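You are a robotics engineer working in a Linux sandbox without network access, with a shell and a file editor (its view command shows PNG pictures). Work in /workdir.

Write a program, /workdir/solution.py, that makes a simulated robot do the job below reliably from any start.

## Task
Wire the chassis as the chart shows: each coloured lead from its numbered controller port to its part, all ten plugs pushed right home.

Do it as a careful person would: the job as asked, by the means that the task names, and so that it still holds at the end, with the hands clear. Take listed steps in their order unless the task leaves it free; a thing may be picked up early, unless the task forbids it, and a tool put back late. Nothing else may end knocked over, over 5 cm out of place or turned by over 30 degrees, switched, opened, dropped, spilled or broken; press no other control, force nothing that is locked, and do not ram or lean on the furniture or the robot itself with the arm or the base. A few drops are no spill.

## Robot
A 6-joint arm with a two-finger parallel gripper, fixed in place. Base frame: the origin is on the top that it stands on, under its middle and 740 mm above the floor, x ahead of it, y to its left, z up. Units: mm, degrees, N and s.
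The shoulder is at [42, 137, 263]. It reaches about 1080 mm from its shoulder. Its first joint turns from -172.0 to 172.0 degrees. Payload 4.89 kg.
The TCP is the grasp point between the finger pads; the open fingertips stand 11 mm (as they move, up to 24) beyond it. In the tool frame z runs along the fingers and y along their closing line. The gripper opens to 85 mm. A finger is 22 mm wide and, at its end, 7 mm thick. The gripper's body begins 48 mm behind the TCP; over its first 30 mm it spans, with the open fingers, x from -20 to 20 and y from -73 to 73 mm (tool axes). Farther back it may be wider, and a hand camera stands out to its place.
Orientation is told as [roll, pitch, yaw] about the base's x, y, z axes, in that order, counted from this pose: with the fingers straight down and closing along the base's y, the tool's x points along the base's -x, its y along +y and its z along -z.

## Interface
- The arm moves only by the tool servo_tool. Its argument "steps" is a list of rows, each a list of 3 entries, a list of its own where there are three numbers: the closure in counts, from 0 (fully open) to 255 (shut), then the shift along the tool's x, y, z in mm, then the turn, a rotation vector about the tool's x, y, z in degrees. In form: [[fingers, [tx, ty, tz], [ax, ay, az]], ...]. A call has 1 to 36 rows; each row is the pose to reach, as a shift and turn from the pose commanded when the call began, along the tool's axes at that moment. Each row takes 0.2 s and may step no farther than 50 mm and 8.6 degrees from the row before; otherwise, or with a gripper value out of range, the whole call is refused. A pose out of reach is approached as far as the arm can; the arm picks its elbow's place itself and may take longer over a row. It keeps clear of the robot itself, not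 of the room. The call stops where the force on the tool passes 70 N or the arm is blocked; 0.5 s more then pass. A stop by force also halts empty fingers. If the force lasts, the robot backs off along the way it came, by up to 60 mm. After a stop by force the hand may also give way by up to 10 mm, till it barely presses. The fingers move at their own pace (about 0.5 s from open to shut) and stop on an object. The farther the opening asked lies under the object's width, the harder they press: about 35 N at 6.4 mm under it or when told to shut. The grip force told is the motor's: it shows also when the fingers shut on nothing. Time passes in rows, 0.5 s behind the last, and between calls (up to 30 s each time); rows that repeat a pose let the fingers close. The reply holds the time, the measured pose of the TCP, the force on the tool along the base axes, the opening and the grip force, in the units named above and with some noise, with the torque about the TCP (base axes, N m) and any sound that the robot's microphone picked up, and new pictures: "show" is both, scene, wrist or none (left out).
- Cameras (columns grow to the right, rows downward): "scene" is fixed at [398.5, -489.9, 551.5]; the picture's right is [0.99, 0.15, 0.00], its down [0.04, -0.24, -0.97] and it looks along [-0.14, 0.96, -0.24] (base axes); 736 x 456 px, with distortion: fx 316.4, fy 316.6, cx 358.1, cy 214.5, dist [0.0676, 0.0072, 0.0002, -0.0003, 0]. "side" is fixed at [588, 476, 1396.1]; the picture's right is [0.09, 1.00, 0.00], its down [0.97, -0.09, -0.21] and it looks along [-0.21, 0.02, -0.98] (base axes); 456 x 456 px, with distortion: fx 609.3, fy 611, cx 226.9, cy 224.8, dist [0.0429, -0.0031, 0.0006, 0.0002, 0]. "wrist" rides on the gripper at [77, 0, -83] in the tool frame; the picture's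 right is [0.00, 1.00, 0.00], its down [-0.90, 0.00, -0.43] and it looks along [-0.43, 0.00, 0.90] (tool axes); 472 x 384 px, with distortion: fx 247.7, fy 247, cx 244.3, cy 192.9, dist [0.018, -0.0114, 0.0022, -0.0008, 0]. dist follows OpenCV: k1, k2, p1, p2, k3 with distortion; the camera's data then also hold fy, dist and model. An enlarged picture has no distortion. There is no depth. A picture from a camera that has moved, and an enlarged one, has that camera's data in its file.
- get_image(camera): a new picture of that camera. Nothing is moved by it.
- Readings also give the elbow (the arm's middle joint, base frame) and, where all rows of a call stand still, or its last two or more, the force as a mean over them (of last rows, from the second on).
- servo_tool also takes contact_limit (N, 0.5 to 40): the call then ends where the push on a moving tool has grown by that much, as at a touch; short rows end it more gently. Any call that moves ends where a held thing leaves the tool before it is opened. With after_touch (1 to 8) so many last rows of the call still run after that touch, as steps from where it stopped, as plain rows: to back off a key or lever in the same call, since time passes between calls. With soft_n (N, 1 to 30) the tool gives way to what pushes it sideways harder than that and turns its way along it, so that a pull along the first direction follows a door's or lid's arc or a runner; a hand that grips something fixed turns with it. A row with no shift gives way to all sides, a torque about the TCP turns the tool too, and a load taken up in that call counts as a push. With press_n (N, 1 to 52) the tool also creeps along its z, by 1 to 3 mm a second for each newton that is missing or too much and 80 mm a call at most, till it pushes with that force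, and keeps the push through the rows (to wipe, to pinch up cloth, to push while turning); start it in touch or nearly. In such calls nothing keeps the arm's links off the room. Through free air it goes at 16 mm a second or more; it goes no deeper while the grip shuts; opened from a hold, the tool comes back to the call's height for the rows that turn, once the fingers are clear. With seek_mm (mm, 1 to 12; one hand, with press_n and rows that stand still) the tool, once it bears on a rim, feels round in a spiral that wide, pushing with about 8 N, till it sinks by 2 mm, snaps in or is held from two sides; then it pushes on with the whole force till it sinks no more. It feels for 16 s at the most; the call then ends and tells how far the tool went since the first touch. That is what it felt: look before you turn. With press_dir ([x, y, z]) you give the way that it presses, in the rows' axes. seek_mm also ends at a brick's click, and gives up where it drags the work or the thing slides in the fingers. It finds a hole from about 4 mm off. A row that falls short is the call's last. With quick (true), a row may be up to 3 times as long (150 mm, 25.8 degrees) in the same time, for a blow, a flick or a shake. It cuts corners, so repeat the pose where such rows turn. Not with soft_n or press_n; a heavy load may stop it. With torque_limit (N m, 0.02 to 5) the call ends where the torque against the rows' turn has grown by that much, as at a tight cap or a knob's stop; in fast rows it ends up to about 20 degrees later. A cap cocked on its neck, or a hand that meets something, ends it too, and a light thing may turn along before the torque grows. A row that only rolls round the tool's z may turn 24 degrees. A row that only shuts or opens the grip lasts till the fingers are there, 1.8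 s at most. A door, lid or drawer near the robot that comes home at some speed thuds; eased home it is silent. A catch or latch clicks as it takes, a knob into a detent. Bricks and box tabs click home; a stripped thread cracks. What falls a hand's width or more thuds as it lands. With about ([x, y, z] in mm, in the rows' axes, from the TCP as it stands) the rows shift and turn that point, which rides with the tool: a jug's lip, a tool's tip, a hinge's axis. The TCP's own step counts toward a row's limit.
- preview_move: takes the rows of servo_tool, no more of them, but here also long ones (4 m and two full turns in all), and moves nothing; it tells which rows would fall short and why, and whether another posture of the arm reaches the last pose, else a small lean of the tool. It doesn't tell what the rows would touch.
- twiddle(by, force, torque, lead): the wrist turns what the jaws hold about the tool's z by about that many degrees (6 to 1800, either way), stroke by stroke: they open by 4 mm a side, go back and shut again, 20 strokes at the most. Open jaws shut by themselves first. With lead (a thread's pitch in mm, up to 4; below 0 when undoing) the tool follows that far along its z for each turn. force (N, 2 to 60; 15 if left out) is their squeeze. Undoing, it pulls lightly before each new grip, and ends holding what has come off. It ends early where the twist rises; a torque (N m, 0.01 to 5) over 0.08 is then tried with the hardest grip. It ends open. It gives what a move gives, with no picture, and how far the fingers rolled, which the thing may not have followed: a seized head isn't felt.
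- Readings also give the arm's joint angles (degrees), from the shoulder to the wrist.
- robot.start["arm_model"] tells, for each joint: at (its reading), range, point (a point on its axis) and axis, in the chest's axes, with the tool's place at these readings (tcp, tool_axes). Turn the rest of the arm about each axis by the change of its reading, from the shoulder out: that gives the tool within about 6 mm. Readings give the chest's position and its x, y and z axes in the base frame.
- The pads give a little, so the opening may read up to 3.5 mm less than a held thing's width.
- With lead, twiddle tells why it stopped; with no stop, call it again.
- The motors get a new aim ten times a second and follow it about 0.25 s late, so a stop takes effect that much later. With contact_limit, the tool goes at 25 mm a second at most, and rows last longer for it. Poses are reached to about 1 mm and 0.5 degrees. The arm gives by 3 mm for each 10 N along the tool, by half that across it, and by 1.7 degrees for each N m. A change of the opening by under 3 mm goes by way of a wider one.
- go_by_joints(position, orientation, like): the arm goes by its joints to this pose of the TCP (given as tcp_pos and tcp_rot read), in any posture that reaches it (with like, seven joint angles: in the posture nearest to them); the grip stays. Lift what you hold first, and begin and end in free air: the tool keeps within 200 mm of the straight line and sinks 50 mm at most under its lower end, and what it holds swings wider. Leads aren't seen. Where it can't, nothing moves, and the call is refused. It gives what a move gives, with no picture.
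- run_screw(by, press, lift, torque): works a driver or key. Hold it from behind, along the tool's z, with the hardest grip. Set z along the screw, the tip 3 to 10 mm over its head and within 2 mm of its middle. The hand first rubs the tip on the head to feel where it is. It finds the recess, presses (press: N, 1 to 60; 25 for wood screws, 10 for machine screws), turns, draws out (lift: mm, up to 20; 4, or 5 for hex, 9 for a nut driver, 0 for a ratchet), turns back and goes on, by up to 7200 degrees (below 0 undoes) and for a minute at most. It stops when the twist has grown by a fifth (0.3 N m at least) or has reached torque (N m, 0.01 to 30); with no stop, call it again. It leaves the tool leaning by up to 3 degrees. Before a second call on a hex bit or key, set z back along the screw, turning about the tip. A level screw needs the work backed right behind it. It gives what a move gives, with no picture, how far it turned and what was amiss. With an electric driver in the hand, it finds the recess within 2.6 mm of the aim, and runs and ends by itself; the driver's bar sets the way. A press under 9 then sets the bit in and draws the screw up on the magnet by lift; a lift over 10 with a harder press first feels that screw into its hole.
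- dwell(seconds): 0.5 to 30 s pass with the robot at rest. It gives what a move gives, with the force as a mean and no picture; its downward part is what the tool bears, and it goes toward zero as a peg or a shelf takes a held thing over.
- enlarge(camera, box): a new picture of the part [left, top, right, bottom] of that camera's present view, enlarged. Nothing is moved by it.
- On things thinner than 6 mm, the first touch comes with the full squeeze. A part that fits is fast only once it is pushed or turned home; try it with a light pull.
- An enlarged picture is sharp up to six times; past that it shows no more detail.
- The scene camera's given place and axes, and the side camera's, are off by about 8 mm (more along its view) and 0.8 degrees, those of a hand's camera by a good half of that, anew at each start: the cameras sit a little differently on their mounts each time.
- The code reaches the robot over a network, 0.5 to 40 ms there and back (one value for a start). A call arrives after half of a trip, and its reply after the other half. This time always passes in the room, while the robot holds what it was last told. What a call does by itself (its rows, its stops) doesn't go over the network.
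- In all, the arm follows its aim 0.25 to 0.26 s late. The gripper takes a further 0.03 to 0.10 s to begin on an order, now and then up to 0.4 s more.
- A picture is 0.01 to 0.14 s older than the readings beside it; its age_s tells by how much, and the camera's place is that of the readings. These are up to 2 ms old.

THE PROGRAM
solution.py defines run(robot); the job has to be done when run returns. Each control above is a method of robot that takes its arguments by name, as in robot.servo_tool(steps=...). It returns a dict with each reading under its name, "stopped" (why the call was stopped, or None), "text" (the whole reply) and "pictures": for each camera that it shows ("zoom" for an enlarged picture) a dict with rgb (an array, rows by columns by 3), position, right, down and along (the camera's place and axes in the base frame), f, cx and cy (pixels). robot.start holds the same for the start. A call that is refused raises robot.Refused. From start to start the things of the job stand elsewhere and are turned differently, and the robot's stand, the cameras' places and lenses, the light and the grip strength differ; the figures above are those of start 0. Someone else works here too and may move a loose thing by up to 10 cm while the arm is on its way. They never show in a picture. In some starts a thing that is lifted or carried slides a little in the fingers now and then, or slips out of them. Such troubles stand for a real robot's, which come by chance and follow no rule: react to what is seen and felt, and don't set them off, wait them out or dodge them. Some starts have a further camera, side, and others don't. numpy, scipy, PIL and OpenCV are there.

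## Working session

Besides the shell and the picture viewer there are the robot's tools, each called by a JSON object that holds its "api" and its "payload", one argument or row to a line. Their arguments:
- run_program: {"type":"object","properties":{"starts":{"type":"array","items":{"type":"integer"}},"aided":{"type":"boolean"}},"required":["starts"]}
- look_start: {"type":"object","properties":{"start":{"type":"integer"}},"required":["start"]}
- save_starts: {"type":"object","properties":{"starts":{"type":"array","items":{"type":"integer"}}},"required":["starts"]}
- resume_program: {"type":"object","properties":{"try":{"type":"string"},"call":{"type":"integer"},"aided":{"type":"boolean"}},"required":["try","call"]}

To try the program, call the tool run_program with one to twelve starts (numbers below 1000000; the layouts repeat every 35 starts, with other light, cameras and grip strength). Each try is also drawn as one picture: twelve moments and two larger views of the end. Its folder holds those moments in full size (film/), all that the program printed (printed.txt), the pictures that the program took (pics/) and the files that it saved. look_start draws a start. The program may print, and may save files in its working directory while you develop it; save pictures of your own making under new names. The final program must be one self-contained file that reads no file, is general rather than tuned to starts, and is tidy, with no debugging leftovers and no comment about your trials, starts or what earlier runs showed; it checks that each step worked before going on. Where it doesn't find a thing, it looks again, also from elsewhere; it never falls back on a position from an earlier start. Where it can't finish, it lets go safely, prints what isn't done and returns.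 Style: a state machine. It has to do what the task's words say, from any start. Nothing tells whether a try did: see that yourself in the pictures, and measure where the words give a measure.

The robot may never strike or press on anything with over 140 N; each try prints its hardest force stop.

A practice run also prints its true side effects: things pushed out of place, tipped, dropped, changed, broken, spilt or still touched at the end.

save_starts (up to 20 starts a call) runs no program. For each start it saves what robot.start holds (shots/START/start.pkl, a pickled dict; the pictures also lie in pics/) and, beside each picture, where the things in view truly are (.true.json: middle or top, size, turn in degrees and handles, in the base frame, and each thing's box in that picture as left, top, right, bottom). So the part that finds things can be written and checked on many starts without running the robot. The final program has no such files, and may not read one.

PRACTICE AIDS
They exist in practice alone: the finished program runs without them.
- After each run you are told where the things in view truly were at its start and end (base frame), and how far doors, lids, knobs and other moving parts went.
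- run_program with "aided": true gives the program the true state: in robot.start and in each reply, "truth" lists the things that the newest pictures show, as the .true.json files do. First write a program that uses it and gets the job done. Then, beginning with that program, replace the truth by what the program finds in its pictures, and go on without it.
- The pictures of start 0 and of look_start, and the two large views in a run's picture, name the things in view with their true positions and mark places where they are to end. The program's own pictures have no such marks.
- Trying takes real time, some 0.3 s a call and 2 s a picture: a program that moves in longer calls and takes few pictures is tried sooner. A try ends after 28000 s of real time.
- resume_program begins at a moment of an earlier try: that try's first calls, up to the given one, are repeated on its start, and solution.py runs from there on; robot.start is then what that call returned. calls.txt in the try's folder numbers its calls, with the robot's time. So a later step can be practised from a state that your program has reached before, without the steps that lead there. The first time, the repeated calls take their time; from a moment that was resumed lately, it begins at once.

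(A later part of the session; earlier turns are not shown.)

```bash
cd /workdir && ls && ls runs | tail -30 && wc -l src/*.py && cat src/h_job.py
```

```text
__pycache__
build.sh
pics
runs
shots
solution.py
src
src_012
src_015
src_017
src_023
src_024
start0
tools
view
025_start119
025_start121
025_start124
025_start126
025_start127
025_start128
026_start129
026_start130
026_start131
026_start132
026_start133
026_start134
026_start135
026_start136
026_start137
026_start138
026_start139
026_start141
027_start296451
027_start36773
027_start414698
027_start611400
027_start717900
027_start751284
027_start795350
027_start852042
027_start854227
027_start915488
027_start967291
027_start968602
   70 src/a_head.py
  160 src/b_arm.py
   90 src/c_cam.py
  112 src/d_chassis.py
   16 src/dev_log.py
  275 src/e_plugs.py
   30 src/exp1.py
   87 src/exp2.py
   13 src/exp3.py
   97 src/f_cables.py
  357 src/f_grasp.py
   88 src/g_chart.py
  459 src/h_job.py
   62 src/z_dev.py
 1916 total
# ------------------------------------------------------------------ the job

SNAG_FORCE, PULL_FORCE = 4.5, 30.0
SQUEEZED_CABLE = 3.0  # the opening that the fingers read on a cable
# The most that a plug may seem to stand off home when it has just been pushed in, and may creep out after that.
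HOME_GAP, HOME_CREEP = 3.0, 0.7
MOST_TRIES, MOST_HITCHES, MOST_CHECKS, MOST_FAULTS = 20, 6, 12, 8
# Where the chassis is looked for: the TCP's place and the hand's tilt.
SEARCH_VIEWS = [((340, 500, 170), 35), ((400, 500, 190), 35), ((370, 380, 180), 35), ((370, 620, 180), 35),
                ((460, 500, 220), 30), ((460, 330, 220), 30), ((460, 680, 220), 30)]
# Views of the sockets that calibrate the camera: place along the chassis, height, yaw, tilt, roll.
CALIBRATION_VIEWS = [(200, 100, 25, 42, 0), (40, 105, 0, 35, -25), (0, 80, 0, 22, 0), (-40, 105, 0, 35, 25),
                     (-170, 100, -28, 42, 0)]
# The camera's places for reading the chart, before the chassis, along it and up, and the zoom.
CHART_VIEWS = [(45, 40, 385, 1.3), (10, 110, 380, 1.3), (10, -40, 380, 1.3), (80, 40, 450, 1.5), (45, 40, 385, 1.0),
               (45, 200, 400, 1.0), (45, -150, 400, 1.0)]
# Views of the bench, before the chassis and along it, and the hand's yaw. The further ones serve while a
# plug is missing.
SURVEY_VIEWS = [(200, -220, -3), (200, 20, -3), (200, 260, -3)]
FURTHER_VIEWS = [(290, 140, -3), (290, -100, -3), (40, -120, -90), (40, 20, -90), (40, 160, -90), (270, 380, -3),
                 (150, 140, -3), (150, -100, -3), (40, -180, -270), (270, -360, -3)]
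# The camera's places for a close look at a plug, from the plug. They keep the bench's glare away from it.
CLOSE_VIEWS = [(100, 75, 190), (185, 0, 170), (100, -75, 190)]
VIEW_SIDES = (0, -25, -50, -75, -100, -300, -270)


class Job:
    """Each state does one step, checks it and returns the next state."""

    def __init__(self, robot):
        self.arm = Arm(robot)
        self.camera = Camera(robot, self.arm)
        self.chassis = None
        self.wiring, self.partners = {}, {}
        self.filled, self.snapped, self.fast, self.seats = set(), set(), set(), {}
        self.tries, self.hitches, self.tipped = Counter(), Counter(), Counter()
        self.checks = self.faults = 0
        self.failed = {name: Counter() for name in SOCKETS}
        self.phantoms = []
        self.socket = self.on_top = self.plug = self.other_end = self.grasp = None

    # ---- helpers

    def travel(self, goal, rest=1):
        """Go to a pose, above everything on the bench. Returns why it stopped early, or None."""
        here = self.arm.pose
        way = [pose.at_height(max(pose.pos[2], CLEAR_HEIGHT)) for pose in (here, goal)]
        if not passable(way):
            way.insert(1, Pose(self.chassis.point(200, 0, 200), np.clip((here.yaw + goal.yaw) / 2, -200, -60)))
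        if way[0].pos[2] < here.pos[2] + 1:
            way.pop(0)
        return self.arm.move(*way, *([goal] if goal.pos[2] < CLEAR_HEIGHT else []), rest=rest)

    def view_from(self, pose, point, zoom):
        """An enlarged view of a point from a pose; None if the arm can't get there."""
        self.arm.opening = OPEN
        return self.camera.look_at(point, zoom) if pose.reachable() and not self.travel(pose) else None

    def sight(self, view):
        wired = [seated(self.chassis, name, self.wiring[name]) for name in self.filled]
        return Sight(view, self.arm.width, self.chassis, wired)

    def scan_bench(self, needed):
        """Look over the bench till so many plugs of each colour are seen, or no view is left.
        Returns {colour: [(likeness, plug)]}, the best first."""
        chassis, found = self.chassis, {colour: [] for colour in needed}
        first = sorted(SURVEY_VIEWS, key=lambda view: view[1], reverse=chassis.local(self.arm.pose.pos)[1] > 0)
        self.arm.opening = OPEN
        for index, (out, along, yaw) in enumerate(first + FURTHER_VIEWS):
            if index >= len(first) and all(sum(likeness > 0.6 for likeness, _ in found[colour]) >= count
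                                           for colour, count in needed.items()):
                break
            poses = [Pose(chassis.point(out, along, 200), chassis.yaw + yaw - less, 15) for less in (0, 17, 37, 62)]
            poses = [pose for pose in poses if pose.reachable()]
            if not poses or self.travel(poses[0]):
                continue
            sight = self.sight(self.camera.look())
            for colour in found:
                fresh = [(likeness - 0.15 * self.times_missed(plug), plug)
                         for likeness, plug in find_plugs(sight, chassis, colour)]
                found[colour] = distinct(found[colour] + fresh)
        return found

    def times_missed(self, plug):
        """How often a close look showed no such plug at this place."""
        return sum(other.colour == plug.colour and np.linalg.norm(other.centre - plug.centre) < 15
                   for other in self.phantoms)

    def loose_plugs(self):
        """The plugs on the bench, as {the empty socket that it suits best: plug}."""
        needed, loose = Counter(self.wiring[name] for name in self.wiring if name not in self.filled), {}
        for colour, plugs in self.scan_bench(needed).items():
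            plugs = [plug for likeness, plug in plugs[:needed[colour]] if likeness > 0.2]
            plugs.sort(key=lambda plug: self.chassis.local(plug.centre)[1])
            sockets = [name for name in SOCKETS if self.wiring[name] == colour and name not in self.filled]
            if len(plugs) == 1:
                sockets.sort(key=lambda name: np.linalg.norm(self.chassis.socket(name) - plugs[0].centre))
            loose.update(zip(sockets, plugs))
        return loose

    def close_sights(self, point, attempt):
        """Sights of a point on the bench, from the first side that the arm can take the most of them from."""
        sides = [[self.camera.pose_to_see(point, point + turn(yaw, 0, 0) @ place, yaw) for place in CLOSE_VIEWS]
                 for yaw in self.chassis.yaw + np.array([(0, -25, 25)[attempt % 3], *VIEW_SIDES])]
        poses = max(sides, key=lambda poses: sum(pose.reachable() for pose in poses))
        return [self.sight(view) for view in (self.view_from(pose, point, 2.0) for pose in poses) if view]

    def seat_gap(self, name):
        """How far the plug in a socket stands off home; None if no view shows one there."""
        point = seated(self.chassis, name, self.wiring[name]).centre
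        for along, yaw in ((-85, -90), (85, -270), (-150, -90), (150, -270)):
            place = self.chassis.point(48, SOCKETS[name][0] + along, 220)
            view = self.view_from(self.camera.pose_to_see(point, place, self.chassis.yaw + yaw), point, 2.5)
            gap = view and measure_gap(Sight(view, self.arm.width, self.chassis), self.chassis, name, self.wiring[name])
            if gap is not None:
                return gap
        return None

    def held_centre(self):
        return self.arm.pose.place(self.grasp.hold.centre)

    def holds_plug(self):
        return self.arm.opening == SHUT and self.arm.width > PLUG_HEIGHT - 3

    def let_go(self):
        """Open just enough and draw the fingers back the way they point."""
        arm = self.arm
        arm.grip(max(arm.width, PLUG_HEIGHT) + 5.5)
        back = arm.pose.shifted(-25 * arm.pose.axes[:, 2])
        clear = back.at_height(max(back.pos[2], 105.0))
        if arm.move(back, clear, step=12.0, contact_limit=SNAG_FORCE):
            arm.move(arm.pose.shifted(-8 * UP))
            arm.grip(min(arm.opening + 20, OPEN))
            arm.move(clear, step=12.0, contact_limit=2 * SNAG_FORCE)

    def wanted(self):
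        """The empty sockets that are not given up."""
        return [name for name in SOCKETS if name not in self.filled and self.tries[name] < MOST_TRIES]

    def set_back(self, why):
        print(f"{self.wiring[self.socket]} plug for {self.socket}: {why}")

    # ---- states

    def locate(self):
        """Find the chassis, and calibrate the camera on its sockets."""
        arm = self.arm
        height = max(arm.pose.pos[2], 340.0)
        bearing = np.degrees(np.arctan2(*(arm.pose.pos - ARM_ROOT)[1::-1]))
        outward = replace(arm.pose, pos=ARM_ROOT + 560 * heading(bearing - np.clip(bearing - 60, -10, 10)))
        arm.move(arm.pose.at_height(height), outward.at_height(height), Pose(np.array([340.0, 500.0, 330.0]), -90))
        for place, tilt in SEARCH_VIEWS:
            arm.move(Pose(np.array(place, float), 0, tilt), rest=1)
            view = self.camera.look()
            chassis = guess_chassis(view)
            if chassis is None:
                continue
            seen = [(view, find_holes(view))]
            for along, up, yaw, tilt, roll in CALIBRATION_VIEWS:
                pose = Pose(chassis.point(75, along, up), chassis.yaw + yaw, tilt, roll)
                if pose.reachable() and not arm.move(pose, rest=1):
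                    view = self.camera.look()
                    seen.append((view, find_holes(view)))
                for within in (14, 4):
                    sightings = [(view, match_holes(view, holes, chassis, within)) for view, holes in seen]
                    chassis, misfit = fit_chassis(self.camera, chassis, sightings)
            arm.move(arm.pose.at_height(170))
            if misfit < 0.5 and sum(len(found) for _, found in sightings) >= 18:
                self.chassis = chassis
                return self.read
            self.camera.set_error(np.zeros(6))
        print("The chassis was not found.")
        return self.finish

    def read(self):
        """Read from the chart, which stands behind the chassis, which lead joins which port and part."""
        for out, along, up, zoom in CHART_VIEWS:
            point = self.chassis.point(-265, along, 115)
            pose = self.camera.pose_to_see(point, self.chassis.point(out, along, up), self.chassis.yaw, below=10)
            view = self.view_from(pose, point, zoom)
            rows = view and read_chart(view.rgb[::-1, ::-1])
            if rows:
                for port, colour, part in rows:
                    self.wiring.update({port: colour, part: colour})
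                    self.partners.update({port: part, part: port})
                return self.survey
        print("The chart could not be read.")
        return self.finish

    def survey(self):
        """Find the loose plugs and choose the one to wire next."""
        wanted = self.wanted()
        if self.arm.has_heard("pop") or not wanted:
            return self.check
        loose = {name: plug for name, plug in self.loose_plugs().items() if name in wanted}
        if not loose:
            self.socket = min(wanted, key=lambda name: self.tries[name])
            return self.unplug if self.checks and self.partners[self.socket] in self.filled else self.check
        if self.on_top in loose and self.hitches[self.on_top] < 3:
            self.socket = self.on_top
        else:
            self.socket = next_socket(self.wiring, self.partners, loose, self.filled, self.chassis, self.tries)
        if self.hitches[self.socket] >= MOST_HITCHES and self.partners[self.socket] in self.filled:
            return self.unplug
        self.plug, self.other_end = loose[self.socket], loose.get(self.partners[self.socket])
        self.tries[self.socket] += 1
        self.hitches[self.socket] += 1
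        return self.inspect

    def inspect(self):
        """Measure the chosen plug and what lies round it, and plan the grasp."""
        chassis, rough, partner = self.chassis, self.plug, self.partners[self.socket]
        sights = self.close_sights(rough.centre, self.tries[self.socket] - 1)
        self.plug = plug = measure_plug(sights, chassis, rough) if len(sights) > 1 else None
        if plug is None:
            self.phantoms.append(rough)
            self.set_back("not there at a close look")
            return self.survey
        clutter = find_clutter(sights, chassis, plug)

        # The plug should swing round to its socket the way that leaves its cable in a plain loop.
        yaws = [chassis.yaw + wrap(plug.yaw - chassis.yaw)]
        side = np.sign(SOCKETS[self.socket][0] - SOCKETS[partner][0])
        if side * (yaws[0] - chassis.yaw) > 120:
            yaws.insert(0, yaws[0] - 360 * side)
        anchor = chassis.socket(partner) if partner in self.filled else None
        pull = plan_pull(plug, clutter, chassis, self.filled)
        grasp = plan_grasp(plug, yaws, clutter, chassis, self.filled, self.socket, anchor, self.failed[self.socket])
        self.grasp = (pull or grasp) if self.tries[self.socket] % 4 == 0 else (grasp or pull)
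        if self.grasp is None:
            self.set_back("the fingers can't get at it")
            return self.survey
        return self.take

    def unplug(self):
        """A plug that is tangled, trapped or nowhere to be seen is got back by its lead: plan to take
        hold of the end that is already wired."""
        self.set_back("its lead has to be lifted out by the other end")
        self.tries[self.socket] += 1
        self.hitches[self.socket] = 0
        self.failed[self.socket].clear()
        self.socket = self.partners[self.socket]
        self.plug = seated(self.chassis, self.socket, self.wiring[self.socket], self.seats[self.socket])
        self.grasp = grasp_in_socket(self.plug, TO_UNPLUG)
        return self.take

    def take(self):
        """Bring the fingers beside the plug, or its cable, and shut them."""
        arm, grasp = self.arm, self.grasp
        onward, back = {TO_RESEAT: (self.insert, self.confirm),
                        TO_UNPLUG: (self.pull_out, self.confirm)}.get(grasp.manner, (self.draw_out, self.survey))
        arm.opening = grasp.opening
        above = grasp.way[0].shifted(-60 * grasp.way[0].axes[:, 2])
        self.failed[self.socket][grasp.manner] += 1
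        if self.travel(above, rest=0):
            self.set_back("the way to it is blocked")
            self.failed[self.socket][grasp.hold.flipped] += 1
            return back
        arm.settle(above)
        for goal in grasp.way:
            far = np.linalg.norm(goal.pos - arm.pose.pos)
            stopped = far > 4.5 and (arm.move(goal.toward(arm.pose, 4 / far), step=8.0, contact_limit=5.0)
                                     or arm.move(goal, step=1.5, contact_limit=4.0))
            if stopped and np.linalg.norm(goal.pos - arm.pose.pos) > 3.5:
                self.set_back("the fingers met something")
                self.let_go()
                return back
            if stopped:
                arm.move(arm.pose.shifted(0.8 * UP))
        centre = arm.pose.axes.T @ (self.plug.centre - arm.pose.pos) * [1, 0, 1]
        self.grasp = replace(grasp, hold=replace(grasp.hold, centre=centre))
        arm.grip(SHUT)
        widths = (SQUEEZED_CABLE,) if grasp.manner == BY_CABLE else self.plug.widths
        if any(abs(arm.width - width) < 1.5 for width in widths):
            return onward
        self.set_back(f"the fingers shut to {arm.width:.1f} mm")
        self.let_go()
        return back

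    def draw_out(self):
        """Slide the plug out from among the other cables."""
        arm, grasp = self.arm, self.grasp
        lifted, stopped = arm.pose.shifted(DRAG_HEIGHT * UP), None
        if grasp.escape.any():
            stopped = arm.move(lifted, lifted.shifted(grasp.escape), step=10.0, contact_limit=SNAG_FORCE)
        if stopped:
            self.set_back("it caught on something")
            arm.move(arm.pose.toward(lifted, 0.5), step=10.0, contact_limit=SNAG_FORCE)
        if stopped or not grasp.free:
            self.let_go()
            return self.survey
        return self.carry if self.plug.kind == "round" or abs(arm.width - PLUG_WIDTH["flat"]) < 1.5 else self.tip_over

    def pull_out(self):
        """Draw the held plug straight out of its socket."""
        arm = self.arm
        stopped = arm.move(arm.pose.shifted(32 * self.chassis.out), step=2.0, contact_limit=PULL_FORCE)
        arm.has_heard("pop")
        if stopped or not self.holds_plug():
            self.set_back("it did not come out")
            self.fast.discard(self.socket)
            self.let_go()
            return self.confirm
        self.filled.discard(self.socket)
        self.fast.discard(self.socket)
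        return self.carry

    def tip_over(self):
        """Lean a flat plug that is not held by its narrow sides onto one edge, and push it over from there.
        If it has rolled back before, first draw its cable straight, which takes the twist out of it."""
        arm, hold, chassis, partner = self.arm, self.grasp.hold, self.chassis, self.partners[self.socket]
        here, opening = (self.held_centre(), hold.yaw(arm.pose)), arm.width + 5.5
        self.tipped[self.socket] += 1
        sense = np.copysign(1, heading(here[1] - 90) @ chassis.out) * (1 if self.tipped[self.socket] % 2 else -1)
        choices = [(here, sense * roll) for roll in (45, 35, 25, -45, -35, -25)]
        if self.tipped[self.socket] > 1 and partner in self.filled:
            near = np.copysign(1, chassis.local(here[0])[1] - SOCKETS[partner][0])
            choices[:0] = [(outstretched(chassis, partner, self.plug.colour, side), sense * roll)
                           for side in (near, -near) for roll in (45, 35, 25)]
        for (centre, yaw), roll in choices:
            low = hold.pose(centre, here[1] + wrap(yaw - here[1]), roll=roll)
            low = low.shifted((1.5 - chassis.local(hand_points(low, opening))[:, 2].min()) * UP)
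            way = [low.shifted(12 * UP), low, low.shifted(22 * np.sign(roll) * heading(yaw - 90) + 4 * UP)]
            if can_enter(way, opening, chassis, self.filled) and passable([arm.pose, way[0]]):
                if arm.move(arm.pose.shifted(10 * UP), way[0], step=10.0, swing=5.0, contact_limit=SNAG_FORCE):
                    break
                arm.move(way[1], step=3.0, swing=5.0, contact_limit=SNAG_FORCE)
                arm.grip(opening)
                arm.move(arm.pose.shifted(way[2].pos - low.pos), step=3.0, contact_limit=SNAG_FORCE)
                self.let_go()
                return self.survey
        return self.put_down

    def carry(self):
        """Bring the plug before its socket. A lead that is tangled, or would trail through the others,
        is lifted whole."""
        arm, start, chassis, hold = self.arm, self.arm.pose, self.chassis, self.grasp.hold
        way = carry_way(hold, start, chassis, self.socket, self.plug.kind)
        if self.grasp.manner == TO_UNPLUG:
            self.on_top = self.partners[self.socket]
            way = rehang_way(hold, start, chassis, self.socket, self.plug.colour, self.on_top) or way
        elif self.other_end and trails(self.other_end, chassis, self.socket):
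            self.on_top = self.partners[self.socket]
            way = hoist_way(hold, start, chassis, self.socket, self.other_end) or way
        stopped = arm.move(*way, step=15.0, swing=6.0, contact_limit=SNAG_FORCE)
        if not self.holds_plug():
            self.set_back("it slipped out of the fingers")
            self.let_go()
            return self.survey
        if stopped:
            self.set_back("its lead caught on something")
            self.hitches[self.socket] += MOST_HITCHES // 2 - 1
            arm.move(arm.pose.toward(start.at_height(arm.pose.pos[2]), 0.25), step=15.0, contact_limit=SNAG_FORCE)
            return self.put_down
        arm.settle(way[-1], within=0.4)
        return self.insert

    def insert(self):
        """Feel the plug into its socket, push it till it snaps home, and try it with a light pull."""
        arm, out, sticks = self.arm, self.chassis.out, False
        if self.grasp.manner != TO_RESEAT:
            self.snapped.discard(self.socket)
        arm.has_heard("snap")
        arm.move(arm.pose.shifted(-(TIP_LENGTH[self.plug.kind] + 14) * out), step=2.0, contact_limit=4.0)
        if self.holds_plug():
            arm.send([arm.pose] * 3, press_n=18.0, press_dir=(arm.pose.axes.T @ -out).tolist(), seek_mm=6.0)
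            arm.move(arm.pose.shifted(-10 * out), step=1.0, contact_limit=14.0)
            home = arm.pose
            resists = arm.move(home.shifted(4 * out), step=0.5, contact_limit=2.5)
            sticks = (resists and (arm.pose.pos - home.pos) @ out < 1.5
                      and self.chassis.local(self.held_centre())[0] < PLUG_LENGTH / 2 + 7)
        if arm.has_heard("snap"):
            self.snapped.add(self.socket)
        if sticks and self.socket in self.snapped:
            self.fast.add(self.socket)
        if sticks or not self.holds_plug():
            self.let_go()
            return self.confirm
        self.set_back("it did not go home")
        arm.move(arm.pose.shifted(35 * out), step=5.0, contact_limit=25.0)
        return self.put_down

    def confirm(self):
        """Look at the plug that was let go at its socket, and note how it sits there."""
        gap = self.seats[self.socket] = self.seat_gap(self.socket)
        if gap is None or gap > HOME_GAP:
            self.fast.discard(self.socket)
        if gap is None:
            self.filled.discard(self.socket)
            self.set_back("it is not in its socket")
            return self.survey
        self.filled.add(self.socket)
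        self.phantoms.clear()
        return self.survey if self.socket in self.fast or self.grasp.manner == TO_RESEAT else self.reseat

    def put_down(self):
        """Lay the held plug on the bench in the open."""
        arm, hold = self.arm, self.grasp.hold
        self.filled.discard(self.socket)
        if self.holds_plug():
            out, along, up = self.chassis.local(self.held_centre())
            above = hold.pose(self.chassis.point(np.clip(out, 120, 200), along, up), hold.yaw(arm.pose))
            if passable([arm.pose, above]):
                arm.move(above, step=15.0, contact_limit=SNAG_FORCE)
            arm.move(arm.pose.shifted(min(PLUG_HEIGHT / 2 + 2 - up, 0) * UP), step=5.0, contact_limit=SNAG_FORCE)
        self.let_go()
        return self.survey

    def check(self):
        """Look at every socket: is its plug there, and right home?"""
        gaps = {name: self.seat_gap(name) for name in SOCKETS}
        self.filled = {name for name, gap in gaps.items() if gap is not None}
        self.fast = {name for name in self.fast & self.filled if gaps[name] < self.seats[name] + HOME_CREEP}
        self.checks += 1
        if self.checks >= MOST_CHECKS:
            return self.finish
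        if self.filled - self.fast:
            self.socket = max(self.filled - self.fast, key=gaps.get)
            self.seats[self.socket] = gaps[self.socket]
            return self.reseat
        return self.survey if self.wanted() else self.finish

    def reseat(self):
        """Plan to take hold of a plug that is in its socket but not home, to push it again."""
        self.set_back("it is not right home")
        self.plug = seated(self.chassis, self.socket, self.wiring[self.socket], self.seats[self.socket])
        self.grasp = grasp_in_socket(self.plug, TO_RESEAT)
        return self.take

    def recover(self):
        """After a step broke off: lay down what is held, and begin again from what can be seen."""
        if self.arm.opening == SHUT:
            self.put_down()
        return self.survey if self.wiring else self.read if self.chassis else self.locate

    def finish(self):
        """Take the hand away."""
        if self.chassis:
            self.travel(Pose(self.chassis.point(220, 0, 260), self.chassis.yaw - 3), rest=0)
        return None

    def run(self):
        """Go from state to state, and tell at the end what isn't done."""
        state = self.locate
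        while state:
            try:
                state = state()
            except (self.arm.robot.Refused, ArithmeticError, LookupError, ValueError, cv2.error) as fault:
                print(f"The step {state.__name__} broke off: {fault}")
                self.faults += 1
                state = self.recover if self.faults < MOST_FAULTS else None
        if self.arm.opening == SHUT:
            self.arm.grip(OPEN / 2)
        missing = [str(name) for name in SOCKETS if name not in self.fast]
        print("Not done: the plugs of " + ", ".join(missing) if missing else "All ten plugs are home.")


def run(robot):
    Job(robot).run()
```

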